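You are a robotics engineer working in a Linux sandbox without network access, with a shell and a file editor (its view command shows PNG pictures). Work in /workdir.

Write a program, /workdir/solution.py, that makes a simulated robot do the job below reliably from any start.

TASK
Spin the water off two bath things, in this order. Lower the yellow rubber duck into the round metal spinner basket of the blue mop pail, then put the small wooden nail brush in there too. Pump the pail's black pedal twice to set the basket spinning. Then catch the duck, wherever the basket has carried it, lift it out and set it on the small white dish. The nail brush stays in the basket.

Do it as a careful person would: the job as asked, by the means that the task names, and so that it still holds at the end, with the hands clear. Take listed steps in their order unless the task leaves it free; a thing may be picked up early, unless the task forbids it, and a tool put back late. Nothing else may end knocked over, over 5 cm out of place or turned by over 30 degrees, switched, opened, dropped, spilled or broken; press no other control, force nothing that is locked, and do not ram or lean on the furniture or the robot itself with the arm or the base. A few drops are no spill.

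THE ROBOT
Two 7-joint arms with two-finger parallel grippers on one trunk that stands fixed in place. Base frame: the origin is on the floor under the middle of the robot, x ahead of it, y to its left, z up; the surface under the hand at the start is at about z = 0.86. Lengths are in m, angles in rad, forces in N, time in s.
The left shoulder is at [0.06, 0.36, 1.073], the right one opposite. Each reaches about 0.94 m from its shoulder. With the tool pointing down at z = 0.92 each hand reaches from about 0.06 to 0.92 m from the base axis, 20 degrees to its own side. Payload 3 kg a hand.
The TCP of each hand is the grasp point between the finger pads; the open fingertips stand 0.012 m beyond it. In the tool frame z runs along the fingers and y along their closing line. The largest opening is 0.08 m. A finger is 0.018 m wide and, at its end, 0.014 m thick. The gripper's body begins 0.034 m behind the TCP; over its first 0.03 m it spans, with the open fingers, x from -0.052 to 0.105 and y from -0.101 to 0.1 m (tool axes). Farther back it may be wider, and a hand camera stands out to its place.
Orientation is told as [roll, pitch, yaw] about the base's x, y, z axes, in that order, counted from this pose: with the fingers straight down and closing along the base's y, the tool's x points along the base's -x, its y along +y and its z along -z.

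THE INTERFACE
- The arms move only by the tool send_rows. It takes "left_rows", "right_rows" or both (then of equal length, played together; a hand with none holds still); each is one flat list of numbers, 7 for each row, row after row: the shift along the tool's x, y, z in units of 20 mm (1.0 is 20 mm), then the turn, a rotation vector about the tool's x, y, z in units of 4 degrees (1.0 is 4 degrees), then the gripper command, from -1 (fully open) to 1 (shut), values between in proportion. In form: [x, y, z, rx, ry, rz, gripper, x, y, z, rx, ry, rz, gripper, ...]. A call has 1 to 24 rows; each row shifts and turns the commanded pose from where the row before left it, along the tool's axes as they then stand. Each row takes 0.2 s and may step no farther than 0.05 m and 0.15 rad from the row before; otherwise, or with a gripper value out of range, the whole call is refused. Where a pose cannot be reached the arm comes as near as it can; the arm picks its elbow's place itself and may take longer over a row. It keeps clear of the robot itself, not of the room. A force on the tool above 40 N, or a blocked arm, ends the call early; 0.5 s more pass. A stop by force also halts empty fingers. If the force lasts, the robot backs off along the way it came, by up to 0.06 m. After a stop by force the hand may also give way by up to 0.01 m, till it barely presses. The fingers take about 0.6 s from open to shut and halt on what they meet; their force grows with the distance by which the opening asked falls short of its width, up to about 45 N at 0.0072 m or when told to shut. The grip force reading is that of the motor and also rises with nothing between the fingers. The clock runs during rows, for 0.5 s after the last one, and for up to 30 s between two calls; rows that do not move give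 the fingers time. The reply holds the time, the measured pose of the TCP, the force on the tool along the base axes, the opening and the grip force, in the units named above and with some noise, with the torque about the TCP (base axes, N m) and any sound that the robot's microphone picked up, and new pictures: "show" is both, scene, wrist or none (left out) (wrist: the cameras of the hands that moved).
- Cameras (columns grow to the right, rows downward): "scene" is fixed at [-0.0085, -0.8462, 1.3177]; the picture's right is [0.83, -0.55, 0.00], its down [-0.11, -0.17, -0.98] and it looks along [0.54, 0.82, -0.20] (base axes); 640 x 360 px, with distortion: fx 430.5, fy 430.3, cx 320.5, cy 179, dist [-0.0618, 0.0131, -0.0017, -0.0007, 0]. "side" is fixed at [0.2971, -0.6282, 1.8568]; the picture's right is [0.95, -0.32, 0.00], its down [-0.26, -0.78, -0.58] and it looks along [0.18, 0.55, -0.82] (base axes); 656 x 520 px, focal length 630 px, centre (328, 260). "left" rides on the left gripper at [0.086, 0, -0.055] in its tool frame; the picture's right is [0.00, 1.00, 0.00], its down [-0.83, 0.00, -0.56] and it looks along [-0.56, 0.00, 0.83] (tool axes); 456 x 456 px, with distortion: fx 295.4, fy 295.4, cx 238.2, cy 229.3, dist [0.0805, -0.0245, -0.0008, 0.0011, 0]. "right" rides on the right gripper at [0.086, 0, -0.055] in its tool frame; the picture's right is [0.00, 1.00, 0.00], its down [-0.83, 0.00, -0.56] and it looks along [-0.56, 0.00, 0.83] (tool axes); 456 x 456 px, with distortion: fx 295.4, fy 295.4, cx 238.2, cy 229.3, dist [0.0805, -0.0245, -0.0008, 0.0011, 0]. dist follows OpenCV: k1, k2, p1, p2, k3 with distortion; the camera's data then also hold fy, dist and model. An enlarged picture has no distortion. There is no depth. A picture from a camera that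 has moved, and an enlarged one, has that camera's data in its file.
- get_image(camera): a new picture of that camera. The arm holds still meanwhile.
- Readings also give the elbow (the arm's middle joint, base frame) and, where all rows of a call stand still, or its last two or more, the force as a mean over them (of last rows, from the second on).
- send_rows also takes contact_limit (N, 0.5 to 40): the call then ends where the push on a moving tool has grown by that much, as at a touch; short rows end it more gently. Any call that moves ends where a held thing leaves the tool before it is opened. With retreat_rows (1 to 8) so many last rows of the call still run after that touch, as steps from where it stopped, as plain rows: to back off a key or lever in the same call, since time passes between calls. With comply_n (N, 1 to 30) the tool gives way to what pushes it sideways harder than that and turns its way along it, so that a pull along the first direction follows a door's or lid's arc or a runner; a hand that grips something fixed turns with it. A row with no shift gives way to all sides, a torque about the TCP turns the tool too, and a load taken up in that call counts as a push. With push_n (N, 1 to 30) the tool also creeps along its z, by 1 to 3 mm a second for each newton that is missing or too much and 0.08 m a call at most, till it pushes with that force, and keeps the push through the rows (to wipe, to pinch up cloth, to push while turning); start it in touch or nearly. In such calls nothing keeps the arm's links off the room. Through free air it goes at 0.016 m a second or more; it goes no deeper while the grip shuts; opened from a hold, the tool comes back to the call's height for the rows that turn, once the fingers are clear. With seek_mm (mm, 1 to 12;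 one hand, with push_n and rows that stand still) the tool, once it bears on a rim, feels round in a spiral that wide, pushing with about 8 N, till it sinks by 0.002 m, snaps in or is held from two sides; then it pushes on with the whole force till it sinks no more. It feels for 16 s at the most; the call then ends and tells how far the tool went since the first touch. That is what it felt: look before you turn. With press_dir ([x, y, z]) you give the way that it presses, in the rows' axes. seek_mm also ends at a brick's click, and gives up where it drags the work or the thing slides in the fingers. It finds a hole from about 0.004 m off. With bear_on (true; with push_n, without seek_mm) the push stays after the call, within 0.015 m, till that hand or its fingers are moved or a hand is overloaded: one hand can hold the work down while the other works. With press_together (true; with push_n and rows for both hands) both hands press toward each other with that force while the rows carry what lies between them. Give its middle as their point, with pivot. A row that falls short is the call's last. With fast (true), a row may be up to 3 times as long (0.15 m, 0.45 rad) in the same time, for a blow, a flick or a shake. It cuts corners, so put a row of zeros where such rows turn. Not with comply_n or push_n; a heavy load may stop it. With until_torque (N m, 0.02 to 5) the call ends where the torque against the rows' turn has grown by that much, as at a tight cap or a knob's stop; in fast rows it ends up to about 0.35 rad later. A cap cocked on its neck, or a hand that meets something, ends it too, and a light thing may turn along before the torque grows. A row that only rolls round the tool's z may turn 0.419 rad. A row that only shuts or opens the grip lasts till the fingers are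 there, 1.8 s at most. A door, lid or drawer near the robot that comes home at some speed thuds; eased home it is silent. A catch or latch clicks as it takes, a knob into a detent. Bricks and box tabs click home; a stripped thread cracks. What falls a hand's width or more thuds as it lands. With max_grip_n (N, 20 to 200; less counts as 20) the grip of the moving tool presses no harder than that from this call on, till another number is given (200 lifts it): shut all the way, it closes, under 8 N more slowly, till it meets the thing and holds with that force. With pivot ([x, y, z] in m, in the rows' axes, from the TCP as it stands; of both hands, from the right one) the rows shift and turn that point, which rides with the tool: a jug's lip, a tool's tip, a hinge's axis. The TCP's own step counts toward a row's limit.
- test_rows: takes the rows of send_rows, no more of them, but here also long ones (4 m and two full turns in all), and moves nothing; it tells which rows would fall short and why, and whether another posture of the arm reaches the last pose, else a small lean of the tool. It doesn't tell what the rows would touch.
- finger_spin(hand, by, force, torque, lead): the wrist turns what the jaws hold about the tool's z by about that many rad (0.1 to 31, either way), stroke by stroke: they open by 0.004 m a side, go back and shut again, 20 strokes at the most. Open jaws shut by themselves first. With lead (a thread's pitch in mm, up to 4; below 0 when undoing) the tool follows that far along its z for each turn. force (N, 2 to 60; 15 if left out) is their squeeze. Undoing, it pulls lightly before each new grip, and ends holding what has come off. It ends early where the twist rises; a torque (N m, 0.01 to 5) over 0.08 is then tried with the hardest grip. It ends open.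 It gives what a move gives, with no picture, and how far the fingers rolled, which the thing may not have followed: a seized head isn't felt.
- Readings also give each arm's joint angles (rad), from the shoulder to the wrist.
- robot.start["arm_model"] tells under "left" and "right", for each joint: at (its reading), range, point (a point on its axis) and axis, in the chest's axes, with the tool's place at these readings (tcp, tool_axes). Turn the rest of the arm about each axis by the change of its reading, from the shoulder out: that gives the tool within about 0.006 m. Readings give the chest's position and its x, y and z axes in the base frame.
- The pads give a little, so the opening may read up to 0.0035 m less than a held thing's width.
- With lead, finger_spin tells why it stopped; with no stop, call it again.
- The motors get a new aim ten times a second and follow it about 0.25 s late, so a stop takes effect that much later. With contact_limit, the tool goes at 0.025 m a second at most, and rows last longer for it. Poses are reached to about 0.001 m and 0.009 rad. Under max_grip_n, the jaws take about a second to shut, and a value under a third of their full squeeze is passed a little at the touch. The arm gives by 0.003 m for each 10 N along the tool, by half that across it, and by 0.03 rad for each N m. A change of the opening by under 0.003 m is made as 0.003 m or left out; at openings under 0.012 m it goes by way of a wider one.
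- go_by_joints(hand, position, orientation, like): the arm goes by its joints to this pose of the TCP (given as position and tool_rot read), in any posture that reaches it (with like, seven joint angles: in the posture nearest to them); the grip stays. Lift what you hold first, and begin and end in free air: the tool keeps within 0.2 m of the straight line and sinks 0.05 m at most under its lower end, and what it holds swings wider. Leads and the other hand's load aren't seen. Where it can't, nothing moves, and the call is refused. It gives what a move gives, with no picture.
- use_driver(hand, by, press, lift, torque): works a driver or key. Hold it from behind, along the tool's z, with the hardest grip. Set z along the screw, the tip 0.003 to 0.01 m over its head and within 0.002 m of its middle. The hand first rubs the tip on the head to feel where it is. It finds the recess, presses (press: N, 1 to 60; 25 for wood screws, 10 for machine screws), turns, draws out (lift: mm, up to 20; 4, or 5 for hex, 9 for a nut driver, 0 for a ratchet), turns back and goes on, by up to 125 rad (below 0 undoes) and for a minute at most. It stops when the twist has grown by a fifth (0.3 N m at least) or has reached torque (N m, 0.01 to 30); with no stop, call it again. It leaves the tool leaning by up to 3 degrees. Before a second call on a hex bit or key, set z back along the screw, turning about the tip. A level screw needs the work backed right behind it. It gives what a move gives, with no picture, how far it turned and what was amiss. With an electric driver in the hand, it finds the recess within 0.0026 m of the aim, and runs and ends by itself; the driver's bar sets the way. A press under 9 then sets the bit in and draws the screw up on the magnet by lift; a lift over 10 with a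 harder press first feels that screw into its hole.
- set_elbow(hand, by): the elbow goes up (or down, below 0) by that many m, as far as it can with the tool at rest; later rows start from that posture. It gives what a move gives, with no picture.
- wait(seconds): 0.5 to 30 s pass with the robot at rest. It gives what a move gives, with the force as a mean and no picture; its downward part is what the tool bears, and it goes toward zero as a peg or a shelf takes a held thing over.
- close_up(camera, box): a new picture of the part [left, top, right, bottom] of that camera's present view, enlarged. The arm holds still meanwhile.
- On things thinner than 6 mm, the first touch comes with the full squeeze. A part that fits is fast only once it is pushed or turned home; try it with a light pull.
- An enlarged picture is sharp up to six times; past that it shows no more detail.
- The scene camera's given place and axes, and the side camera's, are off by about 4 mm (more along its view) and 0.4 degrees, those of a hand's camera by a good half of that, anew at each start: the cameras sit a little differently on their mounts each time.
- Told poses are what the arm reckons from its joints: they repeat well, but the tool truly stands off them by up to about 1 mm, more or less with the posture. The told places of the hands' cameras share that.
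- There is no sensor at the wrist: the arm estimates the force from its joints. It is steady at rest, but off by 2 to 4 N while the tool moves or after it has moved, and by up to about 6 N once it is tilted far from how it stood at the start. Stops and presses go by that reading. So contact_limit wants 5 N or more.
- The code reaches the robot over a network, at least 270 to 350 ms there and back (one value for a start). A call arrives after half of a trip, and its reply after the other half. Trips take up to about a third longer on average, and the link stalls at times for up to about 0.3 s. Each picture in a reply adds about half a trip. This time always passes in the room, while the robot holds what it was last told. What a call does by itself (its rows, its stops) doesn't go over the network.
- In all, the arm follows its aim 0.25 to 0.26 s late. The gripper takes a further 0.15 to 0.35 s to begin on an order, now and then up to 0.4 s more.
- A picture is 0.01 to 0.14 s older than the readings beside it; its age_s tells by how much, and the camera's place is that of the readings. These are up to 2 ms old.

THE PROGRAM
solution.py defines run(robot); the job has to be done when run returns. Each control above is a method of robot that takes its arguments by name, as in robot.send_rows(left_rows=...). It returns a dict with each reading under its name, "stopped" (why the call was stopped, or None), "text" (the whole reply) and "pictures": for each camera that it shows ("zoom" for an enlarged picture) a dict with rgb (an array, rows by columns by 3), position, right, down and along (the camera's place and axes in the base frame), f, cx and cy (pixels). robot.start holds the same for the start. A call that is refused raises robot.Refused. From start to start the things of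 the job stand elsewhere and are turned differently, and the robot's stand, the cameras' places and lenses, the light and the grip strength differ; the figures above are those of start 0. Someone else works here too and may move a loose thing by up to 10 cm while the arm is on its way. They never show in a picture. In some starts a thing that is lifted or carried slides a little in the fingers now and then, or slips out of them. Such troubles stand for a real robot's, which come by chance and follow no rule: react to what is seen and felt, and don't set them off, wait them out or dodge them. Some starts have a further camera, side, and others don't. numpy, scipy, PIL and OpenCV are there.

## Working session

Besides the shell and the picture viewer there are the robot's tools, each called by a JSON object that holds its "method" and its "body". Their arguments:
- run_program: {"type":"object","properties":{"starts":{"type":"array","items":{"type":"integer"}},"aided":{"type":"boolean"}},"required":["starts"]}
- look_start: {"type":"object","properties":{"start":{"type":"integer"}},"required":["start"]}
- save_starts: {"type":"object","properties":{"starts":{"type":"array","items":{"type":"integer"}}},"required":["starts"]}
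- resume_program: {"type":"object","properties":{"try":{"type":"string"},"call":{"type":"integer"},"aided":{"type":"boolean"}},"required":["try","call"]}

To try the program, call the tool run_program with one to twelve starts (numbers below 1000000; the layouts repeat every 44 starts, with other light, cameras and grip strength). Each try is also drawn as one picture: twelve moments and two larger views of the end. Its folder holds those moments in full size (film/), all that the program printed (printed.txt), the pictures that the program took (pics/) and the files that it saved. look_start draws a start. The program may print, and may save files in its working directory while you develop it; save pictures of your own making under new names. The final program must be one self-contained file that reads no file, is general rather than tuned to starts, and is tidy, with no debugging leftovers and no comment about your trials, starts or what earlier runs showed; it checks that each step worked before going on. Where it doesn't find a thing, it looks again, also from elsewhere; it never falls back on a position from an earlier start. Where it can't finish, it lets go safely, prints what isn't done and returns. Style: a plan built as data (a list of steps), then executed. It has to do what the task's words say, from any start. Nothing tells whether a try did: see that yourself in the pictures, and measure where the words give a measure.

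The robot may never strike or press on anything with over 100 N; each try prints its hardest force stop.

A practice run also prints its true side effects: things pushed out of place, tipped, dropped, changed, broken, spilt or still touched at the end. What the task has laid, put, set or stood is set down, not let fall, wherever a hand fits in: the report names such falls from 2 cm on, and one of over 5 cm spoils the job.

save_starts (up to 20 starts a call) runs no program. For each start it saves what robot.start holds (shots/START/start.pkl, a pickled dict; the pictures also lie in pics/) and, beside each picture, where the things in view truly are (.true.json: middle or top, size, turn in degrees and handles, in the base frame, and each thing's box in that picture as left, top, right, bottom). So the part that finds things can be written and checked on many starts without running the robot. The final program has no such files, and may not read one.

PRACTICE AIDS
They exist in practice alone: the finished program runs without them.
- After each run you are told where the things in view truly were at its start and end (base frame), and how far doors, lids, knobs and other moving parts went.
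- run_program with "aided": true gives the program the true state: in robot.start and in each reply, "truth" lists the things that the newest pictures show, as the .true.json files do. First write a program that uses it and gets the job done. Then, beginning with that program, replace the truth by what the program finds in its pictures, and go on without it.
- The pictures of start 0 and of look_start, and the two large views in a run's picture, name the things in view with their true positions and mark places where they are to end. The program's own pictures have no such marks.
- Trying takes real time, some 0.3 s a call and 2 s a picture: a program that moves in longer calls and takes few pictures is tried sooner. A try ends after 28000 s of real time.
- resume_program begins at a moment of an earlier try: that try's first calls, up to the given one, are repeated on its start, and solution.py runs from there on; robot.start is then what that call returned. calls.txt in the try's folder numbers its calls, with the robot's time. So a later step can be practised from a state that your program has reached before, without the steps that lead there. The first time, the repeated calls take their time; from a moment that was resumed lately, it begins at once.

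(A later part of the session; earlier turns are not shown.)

```bash
cd /workdir && ls && wc -l src/* && cat build.sh && cat src/a_geometry.py src/b_shapes.py src/c_views.py
```

```text
base.txt
build.sh
cal1.npy
duckviews.pkl
grid.py
lib.py
mont.py
pics
proto13.py
runs
shots
sol.py
solution.py
src
start0
t1.py
t10.py
t11.py
t12.py
t13.py
t2.py
t3.py
t4.py
t5.py
t6.py
t7.py
t8.py
t9.py
tab.py
view
  136 src/a_geometry.py
  112 src/b_shapes.py
  149 src/c_views.py
  209 src/d_scene.py
  151 src/e_arm.py
  247 src/f_planner.py
  359 src/g_job.py
 1363 total
#!/bin/bash
cd /workdir && cat src/[a-z]_*.py > sol.py
"""Spin the water off a rubber duck and a nail brush in the basket of a mop pail.

The job is the list PLAN at the end of this file. Things are found by fitting their outlines
to the pictures of the hand cameras, and every grip and set-down is picked from many
candidates by reach and free room. Lengths are in m and angles in rad; a pose is a 4 x 4
matrix in the base frame, and most helpers take whole stacks of poses.
"""
from dataclasses import dataclass
from typing import Callable

import cv2
import numpy as np
from scipy import ndimage
from scipy.optimize import least_squares
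from scipy.spatial.transform import Rotation

AHEAD, LEFT, UP = np.eye(3)
FLAT = AHEAD + LEFT

COUNTER = 0.86
BASKET_FLOOR = COUNTER + 0.118
BASKET_RIM = COUNTER + 0.205
PAIL_RIM = COUNTER + 0.24
DISH_FLOOR = COUNTER + 0.004
TRAVEL_HEIGHT = PAIL_RIM + 0.09
BASKET_RADIUS = 0.097
PAIL_FOOT, PAIL_MOUTH, PAIL_RADIUS = 0.126, 0.133, 0.14
PEDAL_PIVOT = np.array([0.163, 0.0, 0.085])
PEDAL_SLOPE, PEDAL_TRAVEL = np.radians([12, 42])
CAMERA_PLACE, CAMERA_SLANT = np.array([0.086, 0.0, -0.055]), np.radians(34)
WIDE_OPEN = 0.08


class Setback(Exception):
    """One attempt went wrong; the step looks again and repeats it."""


class Failure(Exception):
    """A step cannot be finished."""


# ---------------------------------------------------------------------------- geometry

def length(vectors):
    return np.linalg.norm(vectors, axis=-1)


def unit(vectors):
    return vectors / np.maximum(length(vectors), 1e-9)[..., None]


def dot(a, b):
    return np.sum(a * b, axis=-1)


def apart(a, b):
    """Distance between points as seen from above."""
    return length((a - b)[..., :2])


def bearing(vectors):
    return np.arctan2(vectors[..., 1], vectors[..., 0])


def wrap(angle):
    return (angle + np.pi) % (2 * np.pi) - np.pi


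def ramp(value, zero, one):
    return np.clip((value - zero) / (one - zero), 0, 1)


def around(count):
    return np.arange(count) * 2 * np.pi / count


def combinations(*options):
    """Every combination of the options, as one flat array for each of them."""
    return [grid.ravel() for grid in np.meshgrid(*options, indexing="ij")]


def ring(radius, height, count):
    angles = around(count)
    return np.c_[radius * np.cos(angles), radius * np.sin(angles), np.full(count, height)]


def shift(offsets):
    poses = np.tile(np.eye(4), np.shape(offsets)[:-1] + (1, 1))
    poses[..., :3, 3] = offsets
    return poses


def turn(axis, angle=1.0):
    vectors = np.asarray(axis) * np.asarray(angle)[..., None]
    poses = shift(np.zeros(vectors.shape))
    matrices = Rotation.from_rotvec(vectors.reshape(-1, 3)).as_matrix()
    poses[..., :3, :3] = matrices.reshape(vectors.shape + (3,))
    return poses


def origin(poses):
    return poses[..., :3, 3]


def axis(poses, index):
    return poses[..., :3, index]


def moved_to(poses, positions):
    return shift(positions - origin(poses)) @ poses


def placed(poses, points):
    """The points of a body, as they lie when the body has these poses."""
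    return points @ np.swapaxes(poses[..., :3, :3], -1, -2) + poses[..., None, :3, 3]


def tool_pose(heading, pitch=0.0):
    """The hand with its camera looking toward heading; pitch swings the fingers back."""
    return turn(UP, heading) @ turn(LEFT, pitch + np.pi)


def blob(centre, radii, box=(0, 0, 0), pitch=0.0):
    """Points on an ellipsoid or, given a box's half sizes, on that box rounded by it."""
    index = np.arange(300) + 0.5
    rise, swing = 1 - index / 150, index * np.pi * (3 - np.sqrt(5))
    width = np.sqrt(1 - rise ** 2)
    ball = np.c_[width * np.cos(swing), width * np.sin(swing), rise]
    return placed(shift(centre) @ turn(LEFT, pitch), ball * radii + np.sign(ball) * box)


def balls(start, end, radius, count):
    """A row of balls, each as x, y, z and radius."""
    return np.c_[np.linspace(start, end, count), np.full(count, radius)]


# ------------------------------------------------------------------------------ shapes

def silhouette(points, eye):
    """The corners of a convex part's outline, and the outward normal of each of its edges."""
    ahead = unit(points.mean(axis=0) - eye)
    right = unit(np.cross(ahead, [0.1, 0.9, 0.4]))
    local = (points - eye) @ np.c_[right, np.cross(ahead, right), ahead]
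    flat = 1000 * local[:, :2] / np.maximum(local[:, 2:], 0.005)
    corners = points[cv2.convexHull(flat.astype(np.float32), returnPoints=False)[:, 0]]
    return corners, unit(np.cross(np.roll(corners, -1, axis=0) - corners, corners - eye))


def in_silhouette(normals, eye, points, margin=0.0):
    """Which points the eye sees within a silhouette, widened by the margin."""
    return np.all((points - eye) @ normals.T < margin, axis=-1)


@dataclass(frozen=True, eq=False)
class Shape:
    """What a thing looks like, in its own frame."""
    patches: dict          # for each colour, the convex parts that have it
    core: tuple            # height and inner and outer radius of a ring of the first colour
    radius: float          # of the room that it takes on the counter
    rests: tuple = ((0.0, 0.0),)   # roll and height of the frame for each way it can lie
    yaws: int = 1          # how many turns about the vertical a search has to try
    step: float = 0.004    # spacing of outline points and of searched places
    middle: tuple = (0.0, 0.0, 0.0)  # its centre of mass
    body: np.ndarray = None        # balls that stand for it when room is reckoned
    hull: np.ndarray = None        # points of which the lowest one meets the floor first
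    tilt: float = 0.0              # how aslant it may be set down

    @property
    def parts(self):
        return [part for parts in self.patches.values() for part in parts]

    def centre(self, poses):
        return placed(poses, np.array([self.middle]))[..., 0, :]

    def outline(self, pose, eye):
        """For each colour, points along its visible outline and their outward normals."""
        for colour, parts in self.patches.items():
            hulls = [silhouette(placed(pose, part), eye) for part in parts]
            points, normals = [], []
            for corners, outward in hulls:
                edges = np.roll(corners, -1, axis=0) - corners
                spans = length(np.cross(edges, unit(corners - eye)))
                marks = np.arange(0, spans.sum() - 1e-6, self.step)
                edge = np.searchsorted(np.cumsum(spans), marks, side="right")
                share = (marks - np.cumsum(spans)[edge]) / spans[edge] + 1
                points.append(corners[edge] + share[:, None] * edges[edge])
                normals.append(outward[edge])
            points, normals = np.vstack(points), np.vstack(normals)
            inner = np.any([in_silhouette(outward, eye, points, -2e-4)
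                            for _, outward in hulls], axis=0)
            yield colour, points[~inner], normals[~inner]

    def hides(self, pose, eye, points):
        within = [in_silhouette(silhouette(placed(pose, part), eye)[1], eye, points, 0.003)
                  for part in self.parts]
        return np.any(within, axis=0) & (length(points - eye) > length(origin(pose) - eye) - 0.02)


DUCK_HEAD = np.array([0.0162, 0.0, 0.0534])
DUCK_BEAK = blob([0.0369, 0, 0.0508], [0.0067, 0.0143, 0.0045])
DUCK_BODY = np.maximum(blob([-0.0046, 0, 0.0199], [0.0354, 0.035, 0.0228]), [-1, -1, 0])
DUCK = Shape(
    patches={"yellow": [blob(DUCK_HEAD, 0.0217), DUCK_BEAK, DUCK_BODY,
                        blob([-0.0228, 0, 0.0202], [0.0237, 0.03, 0.0164], pitch=0.68)],
             "orange": [DUCK_BEAK]},
    core=(0.03, 0.0, 0.02), radius=0.046, yaws=24, middle=(0.0, 0.0, 0.03), hull=DUCK_BODY, tilt=0.25,
    rests=((0.0, 0.0), (np.pi / 2, 0.034), (-np.pi / 2, 0.034)),
    body=np.vstack([np.r_[DUCK_HEAD, 0.022], balls([0.036, -0.007, 0.051], [0.036, 0.007, 0.051], 0.008, 2),
                    np.c_[ring(0.014, 0.021, 6) - 0.005 * AHEAD, np.full(6, 0.021)],
                    balls([-0.028, -0.01, 0.02], [-0.028, 0.01, 0.02], 0.017, 2)]))
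BRUSH = Shape(
    patches={"wood": [blob([0, 0, 0.0065], [0.0124, 0.0124, 0.0051], box=[0.035, 0.0056, 0.0065])]},
    core=(0.024, 0.0, 0.014), radius=0.05, yaws=24, hull=blob([0, 0, 0], 0.002, box=[0.044, 0.014, 0.015]), tilt=0.55,
    rests=((0.0, 0.017), (np.pi / 2, 0.018), (np.pi, 0.017)),
    body=balls([-0.031, 0, 0], [0.031, 0, 0], 0.018, 7))
DISH = Shape(
    patches={"white": [np.vstack([ring(0.052, 0.012, 60), ring(0.035, 0.0, 30)])]},
    core=(0.008, 0.0, 0.04), radius=0.052)
PAIL = Shape(
    patches={"blue": [np.vstack([ring(PAIL_RADIUS, PAIL_RIM - COUNTER, 90), ring(PAIL_FOOT, 0.0, 90)])],
             "metal": [ring(0.103, BASKET_RIM - COUNTER, 90)]},
    core=(PAIL_RIM - COUNTER, 0.125, PAIL_RADIUS), radius=0.15, step=0.008)
PEDAL = Shape(
    patches={"black": [placed(shift(PEDAL_PIVOT) @ turn(LEFT, -PEDAL_SLOPE),
                              blob([0.055, 0, 0.002], 0.003, box=[0.052, 0.031, 0.002]))]},
    core=None, radius=0.065, middle=(0.215, 0.0, 0.095))
SHAPES = {"pail": PAIL, "duck": DUCK, "brush": BRUSH, "dish": DISH, "pedal": PEDAL}


@dataclass
class Fit:
    """A pose for a shape, and how well its outline then agrees with the pictures."""
    score: float = 0.0
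    pose: np.ndarray = None

    @property
    def likely(self):
        return self.score > 0.15

    @property
    def sure(self):
        return self.score > 0.28


def best_of(fits):
    return max(fits, key=lambda fit: fit.score, default=Fit())


# ---------------------------------------------------------------------------- pictures

DISC = cv2.getStructuringElement(cv2.MORPH_ELLIPSE, (7, 7))


def grain(rgb):
    """How speckled the picture is at each pixel; the border of a plain surface stays sharp."""
    grey = cv2.GaussianBlur(rgb.mean(axis=2), (0, 0), 0.7) + 15
    speckle = np.log(cv2.morphologyEx(grey, cv2.MORPH_CLOSE, DISC) / cv2.morphologyEx(grey, cv2.MORPH_OPEN, DISC))
    return cv2.medianBlur(speckle, 5)


def counter_look(rgb):
    """Colour and grain of the counter, the most speckled of the dull surfaces in view."""
    smooth = cv2.blur(rgb, (9, 9))
    speckle = cv2.erode(cv2.blur(grain(rgb), (5, 5)), DISC, iterations=3)
    dull = (smooth.min(axis=2) >= 0.55 * smooth.max(axis=2)) & (smooth.mean(axis=2) > 30)
    chosen = dull & (speckle >= np.percentile(speckle[dull], 80))
    return np.r_[np.median(smooth[chosen], axis=0), np.median(speckle[chosen])]


def colour_maps(rgb, look):
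    """For each colour of the job, how much each pixel has of it, from 0 to 1."""
    def within(quantity, *limits):
        return np.interp(quantity, limits, [0, 1, 1, 0])

    balanced = cv2.GaussianBlur(rgb, (0, 0), 0.8) / look[:3].astype(np.float32)
    hue, saturation, value = cv2.split(cv2.cvtColor(balanced, cv2.COLOR_RGB2HSV))
    speckle = grain(rgb) / look[3]
    brightness = np.sqrt(ramp(value, 0.08, 1.8))
    orange = within((hue + 30) % 360 - 30, -15, 0, 24, 34) * ramp(saturation, 0.5, 0.7) * ramp(value, 0.1, 0.3)
    yellow = within(hue, 25, 40, 62, 75) * ramp(saturation, 0.3, 0.8)
    wood = within(hue, 12, 24, 44, 56) * within(saturation, 0.14, 0.36, 0.7, 0.92)
    blue = within(hue, 180, 192, 215, 232) * ramp(saturation, 0.15, 0.5) * ramp(value, 0.02, 0.08)
    bare = (cv2.blur(speckle, (5, 5)) > 0.5) & (cv2.blur(saturation, (5, 5)) < 0.35)
    return {"yellow": np.maximum(yellow, orange) * brightness, "orange": orange, "wood": wood * brightness,
            "blue": blue, "metal": 1 - blue,
            "white": ramp(speckle, 0.9, 0.3) * ramp(value, 0.25, 0.8) * ramp(saturation, 0.35, 0.18),
            "black": ramp(cv2.morphologyEx(value, cv2.MORPH_CLOSE, DISC) ** 0.5, 1.1, 0.45) * (1 - blue),
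            "bare": cv2.erode(bare.astype(np.uint8), DISC)}


class Camera:
    """One camera: how the counter looks to it, and how far it sits off its told place."""

    def __init__(self):
        self.mount = np.eye(4)
        self.looks, self.features, self.matches = [], [], []

    def view(self, picture, opening=None, overview=False):
        """Makes a view of a picture; an overview of the counter also teaches the camera."""
        rgb = picture["rgb"].astype(np.float32)
        if overview:
            self.looks.append(counter_look(rgb))
        view = View(picture, self, colour_maps(rgb, np.median(self.looks, axis=0)))
        if opening is not None:
            view.mask_fingers(opening)
            if overview:
                self.match(view, picture["rgb"])
                self.calibrate()
        return view

    def on_counter(self, told, rays, mount):
        poses = told @ mount
        rays = (poses[..., :3, :3] @ rays[..., None])[..., 0]
        return origin(poses) + rays * (COUNTER - origin(poses)[..., 2:]) / np.minimum(rays[:, 2:], -0.2)

    def match(self, view, rgb):
        """Pairs specks of the counter in this view with the same specks in earlier ones."""
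        keys, marks = cv2.SIFT_create(1500).detectAndCompute(cv2.cvtColor(rgb, cv2.COLOR_RGB2GRAY), None)
        if len(keys) < 10:
            return
        rays = view.rays(np.array([key.pt for key in keys]) - 0.25)
        for told, earlier_rays, earlier_marks in self.features[-6:]:
            pairs = np.array([(best.queryIdx, best.trainIdx)
                              for best, second in cv2.BFMatcher().knnMatch(marks, earlier_marks, k=2)
                              if best.distance < 0.78 * second.distance], int).reshape(-1, 2)
            here, there = rays[pairs[:, 0]], earlier_rays[pairs[:, 1]]
            close = apart(self.on_counter(view.told, here, self.mount),
                          self.on_counter(told, there, self.mount)) < 0.02
            if close.sum() >= 8:
                self.matches.append((view.told, here[close], told, there[close]))
        self.features.append((view.told, rays, marks))

    def calibrate(self):
        def mount(error):
            return shift(error[:3] * 0.003) @ turn(error[3:] * 0.005)

        def residuals(error):
            guess = mount(error)
            misses = [self.on_counter(*pair[:2], guess) - self.on_counter(*pair[2:], guess) for pair in self.matches]
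            return np.r_[np.vstack(misses)[:, :2].ravel() / 0.0005, error]

        if self.matches:
            self.mount = mount(least_squares(residuals, np.zeros(6), loss="soft_l1", max_nfev=25).x)


class View:
    """One picture, as colour maps, and the place it was taken from."""

    def __init__(self, picture, camera, maps):
        self.camera = camera
        self.maps = {name: image.astype(np.float32) for name, image in maps.items()}
        left, _, right = np.linalg.svd(np.c_[picture["right"], picture["down"], picture["along"]])
        self.told = shift(np.asarray(picture["position"]))
        self.told[:3, :3] = left @ right
        self.focus = np.array([picture["f"], picture.get("fy") or picture["f"]])
        self.centre = np.array([picture["cx"], picture["cy"]])
        self.distortion = np.zeros(5) if picture.get("dist") is None else np.asarray(picture["dist"], float)

    @property
    def eye(self):
        return origin(self.told @ self.camera.mount)

    def pixel_size(self, point):
        return length(point - self.eye) / self.focus[0]

    def rays(self, pixels):
        ideal = cv2.undistortPoints(((pixels - self.centre) / self.focus)[:, None], np.eye(3), self.distortion)
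        return np.c_[ideal[:, 0], np.ones(len(pixels))]

    def pixels(self, local):
        """Column and row of points given in the camera's frame; far outside if out of view."""
        depth = np.maximum(local[..., 2], 1e-3)
        x, y = local[..., 0] / depth, local[..., 1] / depth
        k1, k2, p1, p2, k3 = self.distortion
        r2 = x * x + y * y
        gain = np.where(r2 < 1.6, 1 + r2 * (k1 + r2 * (k2 + r2 * k3)), 10)
        return np.stack([x * gain + 2 * p1 * x * y + p2 * (r2 + 2 * x * x),
                         y * gain + 2 * p2 * x * y + p1 * (r2 + 2 * y * y)], axis=-1) * self.focus + self.centre

    def sample(self, colour, points):
        """The colour's map at these points; not a number where the picture doesn't show them."""
        pixels = self.pixels(placed(np.linalg.inv(self.told @ self.camera.mount), points))
        return ndimage.map_coordinates(self.maps[colour], [pixels[..., 1], pixels[..., 0]], order=1, cval=np.nan)

    def mask_fingers(self, opening):
        along = np.array([-np.sin(CAMERA_SLANT), 0, np.cos(CAMERA_SLANT)])
        mask = np.zeros(self.maps["blue"].shape, np.uint8)
        for side in (-1, 1):
            corners = np.array([[x, side * (opening / 2 + y), z] for x in (-0.011, 0.011)
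                                for y, z in ((0, 0.013), (0.017, 0.013), (0, -0.034), (0.032, -0.034))])
            pixels = self.pixels((corners - CAMERA_PLACE) @ np.c_[LEFT, np.cross(along, LEFT), along])
            cv2.fillConvexPoly(mask, cv2.convexHull(pixels.astype(np.int32)), 1)
        mask = cv2.dilate(mask, np.ones((17, 17), np.uint8)) > 0
        for image in self.maps.values():
            image[mask] = np.nan
```

```bash
cd /workdir && cat src/d_scene.py
```

```text
# ------------------------------------------------------------------------------- scene

class Counter:
    """The counter's front edge, and how high the other things on it stand."""

    CELL = 0.01
    LEVELS = 9      # what stands higher than so many cells counts as high as the pail
    CORNER = np.array([-0.1, -1.15, COUNTER])

    def __init__(self):
        self.cells = self.CORNER + self.CELL * np.moveaxis(np.mgrid[:135, :230, :1], 0, -1)[:, :, 0]
        self.levels = np.full(self.cells.shape[:2], self.LEVELS)
        self.seen_bare = np.zeros(self.levels.shape, bool)
        self.inward, self.edge, self.field = AHEAD, 0.0, None

    def depth(self, points):
        """How far the points lie behind the front edge."""
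        return points @ self.inward - self.edge

    def carve(self, view):
        """Nothing stands in the way of a ray that ends on bare counter."""
        self.seen_bare |= view.sample("bare", self.cells) > 0.9
        for level in reversed(range(self.LEVELS)):
            self.levels[(self.levels > level) & (view.sample("bare", self.cells + UP * level * self.CELL) > 0.9)] = level
        self.field = None
        bare = self.cells[ndimage.binary_opening(self.seen_bare, np.ones((7, 7)))]
        if len(bare):
            inwards = ring(1.0, 0.0, 360)[abs(wrap(around(360))) < 1.4]
            depths = bare @ inwards.T
            edges = np.percentile(depths, 0.3, axis=0)
            straightest = np.argmax(np.sum(depths < edges + 0.03, axis=0))
            self.inward, self.edge = inwards[straightest], edges[straightest] - self.CELL

    def clear(self, centre, radius):
        """Takes a thing of the job out of the map."""
        self.levels[apart(self.cells, centre) < radius] = 0
        self.field = None

    def room(self, points):
        """Distance from the points to whatever else stands on the counter."""
        if self.field is None:
            levels = np.where(self.levels < self.LEVELS, self.levels, (PAIL_RIM - COUNTER) / self.CELL)
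            levels[(self.depth(self.cells) < 0.04) | (self.levels < 2)] = 0
            self.field = ndimage.distance_transform_edt(np.arange(36) >= levels[..., None]) * self.CELL
        index = np.moveaxis(points - self.CORNER, -1, 0) / self.CELL
        return ndimage.map_coordinates(self.field, index, order=1, mode="nearest") - self.CELL / 2

    def free_spots(self):
        """Places on bare counter with room for a thing."""
        spots = self.cells[::3, ::3][ndimage.binary_erosion(self.levels < 2, iterations=5)[::3, ::3]]
        return spots[(self.depth(spots) > 0.06) & (self.depth(spots) < 0.25)]

    def lookouts(self):
        """Places all along the front of the counter."""
        return (self.edge + 0.14) * self.inward + np.outer(np.arange(-1.0, 1.01, 0.25), np.cross(UP, self.inward)) + UP * COUNTER


class Scene:
    """Where the things of the job are, and how to find them in views."""

    SLACK_AT_REST = np.array([0.01, 0.01, 1e-4, 1e-3, 1e-3, 0.2])
    SLACK_IN_HAND = np.array([0.006, 0.001, 0.002, 0.03, 0.12, 0.2])

    def __init__(self):
        self.counter = Counter()
        self.poses = {}

    def note(self, name, pose):
        self.poses[name] = pose
        self.counter.clear(self.spot(name), SHAPES[name].radius + 0.02)

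    def spot(self, name):
        return SHAPES[name].centre(self.poses[name])

    def in_pail(self, point):
        return apart(point, self.spot("pail")) < PAIL_MOUTH

    def floor_under(self, shape, point):
        if shape not in (DUCK, BRUSH):
            return COUNTER
        if self.in_pail(point):
            return BASKET_FLOOR
        return DISH_FLOOR if "dish" in self.poses and apart(point, self.spot("dish")) < 0.03 else COUNTER

    def behind_pail(self, eye, points):
        """Which points the pail or its basket hides from the eye."""
        if "pail" not in self.poses:
            return np.zeros(points.shape[:-1], bool)
        centre, rays = self.spot("pail"), eye - points

        def rising_to(height):
            return points + rays * np.clip((height - points[..., 2:]) / np.maximum(rays[..., 2:], 1e-3), 0, 1)

        run = (rising_to(PAIL_RIM) - points) * FLAT
        share = np.clip(dot(centre - points, run) / (dot(run, run) + 1e-9), 0, 1)
        wall = PAIL_FOOT + (PAIL_RADIUS - PAIL_FOOT) * share + 0.003
        from_outside = apart(points + share[..., None] * run, centre) < wall
        from_inside = (apart(points + run, centre) > PAIL_MOUTH - 0.003) | (
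            (points[..., 2] < BASKET_RIM - 0.005) & (apart(rising_to(BASKET_RIM), centre) > BASKET_RADIUS - 0.003))
        return np.where(apart(points, centre) < PAIL_FOOT - 0.01, from_inside, from_outside)

    def outlines(self, shape, pose, views):
        """The unhidden pieces of a shape's outline, as view, colour, points and normals."""
        for view in views:
            eye = view.eye
            for colour, points, normals in shape.outline(pose, eye):
                hidden = self.behind_pail(eye, points) & (shape is not PAIL)
                for name in self.poses.keys() & {"duck", "brush"}:
                    if SHAPES[name] is not shape and apart(self.spot(name), origin(pose)) < 0.15:
                        hidden |= SHAPES[name].hides(self.poses[name], eye, points)
                if not hidden.all():
                    yield view, colour, points[~hidden], normals[~hidden]

    def contrast(self, shape, pose, views, offsets=np.zeros((1, 3)), width=0.002):
        """How much more of its colour lies inside the outline than outside, for each offset."""
        total, count = np.zeros((2, len(offsets)))
        for view, colour, points, normals in self.outlines(shape, pose, views):
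            across = normals * max(width, 2.5 * view.pixel_size(origin(pose)))
            points = points + offsets[:, None]
            drop = view.sample(colour, points - across) - view.sample(colour, points + across)
            total += np.nansum(drop, axis=1)
            count += np.isfinite(drop).sum(axis=1)
        return total / (count + 10)

    def refine(self, shape, pose, views, slack, frame=np.eye(4)):
        """Draws the outline onto the nearest edges; slack limits each shift and turn in the frame's axes."""
        axes, drift = frame[:3, :3], np.zeros(6)
        for reach in (0.008, 0.006, 0.004, 0.003):
            rows, misses = [np.diag(1 / slack)], [-drift / slack]
            steps = np.linspace(-reach, reach, 17)
            for view, colour, points, normals in self.outlines(shape, pose, views):
                pixel = view.pixel_size(origin(pose))
                lines = points[:, None] + normals[:, None] * steps[:, None]
                across = normals[:, None] * max(1.2 * pixel, steps[1] - steps[0])
                drop = view.sample(colour, lines - across) - view.sample(colour, lines + across)
                seen = np.isfinite(drop).all(axis=1)
                drop, points, normals = np.maximum(drop[seen], 0), points[seen], normals[seen]
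                votes = (drop * (1 - 0.5 * (steps / reach) ** 2)) ** 4 + 1e-12
                miss = votes @ steps / votes.sum(axis=1)
                trust = ramp(drop.max(axis=1), 0.05, 0.3) / np.hypot(1, 2.5 * miss / reach) / (0.002 + 2 * pixel)
                rows.append(np.c_[normals @ axes, np.cross(points - origin(pose), normals) @ axes] * trust[:, None])
                misses.append(miss * trust)
            change = np.linalg.lstsq(np.vstack(rows), np.concatenate(misses), rcond=None)[0]
            drift += change
            pose = moved_to(turn(axes @ change[3:]) @ pose, origin(pose) + axes @ change[:3])
        return Fit(self.contrast(shape, pose, views)[0], pose)

    def slide(self, shape, pose, views, first=AHEAD, second=LEFT):
        """The best of the poses that lie a few steps from this one along two directions."""
        steps = np.arange(-5, 6) * shape.step
        offsets = np.c_[tuple(combinations(steps, steps))] @ np.array([first, second])
        scores = self.contrast(shape, pose, views, offsets, shape.step)
        return Fit(scores.max(), shift(offsets[scores.argmax()]) @ pose)

    def track(self, name, views):
        """Fits a resting thing close to where it was last seen."""
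        rough = self.slide(SHAPES[name], self.poses[name], views)
        return self.refine(SHAPES[name], rough.pose, views, self.SLACK_AT_REST)

    def track_in_hand(self, name, tool, view):
        rough = self.slide(SHAPES[name], self.poses[name], [view], axis(tool, 0), 0.3 * axis(tool, 2))
        return self.refine(SHAPES[name], rough.pose, [view], self.SLACK_IN_HAND, tool)

    def leads(self, shape, views, centre, radius, floor):
        """The places around the centre where a patch of the shape's colour has about its size."""
        cell = 0.005
        height, inner, outer = shape.core
        span = np.arange(-radius - shape.radius, radius + shape.radius, cell)
        x, y = np.meshgrid(span, span, indexing="ij")
        points = np.stack([x + centre[0], y + centre[1], np.full(x.shape, floor + height)], axis=-1)
        layers = np.array([view.sample(next(iter(shape.patches)), points) for view in views])
        possible = np.hypot(x, y) < radius
        if shape is not PAIL:
            layers[np.array([self.behind_pail(view.eye, points) for view in views])] = np.nan
            depth = self.counter.depth(points)
            possible &= (self.in_pail(points) == (floor == BASKET_FLOOR)) & (depth > -0.12) & (depth < 0.4)
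        colour = np.nansum(layers, axis=0) / (np.isfinite(layers).sum(axis=0) + 0.3)
        size = int((shape.radius + 0.025) / cell)
        spread = np.hypot(*np.mgrid[-size:size + 1, -size:size + 1]) * cell
        core, margin = (spread >= inner) & (spread <= outer), (spread > shape.radius) & (spread <= size * cell)
        merit = cv2.filter2D(colour, -1, core / core.sum() - 0.8 * margin / margin.sum()) * possible
        peaks = (merit == ndimage.maximum_filter(merit, 11)) & (merit > 0.08)
        return list(points[peaks][np.argsort(-merit[peaks])[:3]])

    def match(self, shape, views, lead):
        """Tries each way for the shape to rest near the lead."""
        trials = []
        for roll, height in shape.rests:
            for yaw in around(shape.yaws):
                pose = shift(UP * (self.floor_under(shape, lead) + height)) @ turn(UP, yaw) @ turn(AHEAD, roll)
                trials.append(self.slide(shape, shift((lead - shape.centre(pose)) * FLAT) @ pose, views))
        trials.sort(key=lambda fit: -fit.score)
        return best_of(self.refine(shape, fit.pose, views, self.SLACK_AT_REST) for fit in trials[:5])

    def search(self, name, views, centre, radius):
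        """The best fit of a thing within the radius of the centre, on the counter or in the basket."""
        shape = SHAPES[name]
        leads = self.leads(shape, views, centre, radius, COUNTER)
        if shape in (DUCK, BRUSH) and apart(centre, self.spot("pail")) < radius + BASKET_RADIUS:
            leads += self.leads(shape, views, self.spot("pail"), BASKET_RADIUS - 0.02, BASKET_FLOOR)
        return best_of(self.match(shape, views, lead) for lead in leads)

    def search_pedal(self, views):
        """The best fit of the pedal, as a pose at the pail's foot that points along it."""
        poses = shift(self.spot("pail")) @ turn(UP, around(120))
        rough = best_of(Fit(self.contrast(PEDAL, pose, views, width=0.006)[0], pose) for pose in poses)
        return self.refine(PEDAL, rough.pose, views, self.SLACK_AT_REST * [0.3, 0.3, 1, 1, 1, 1])
```

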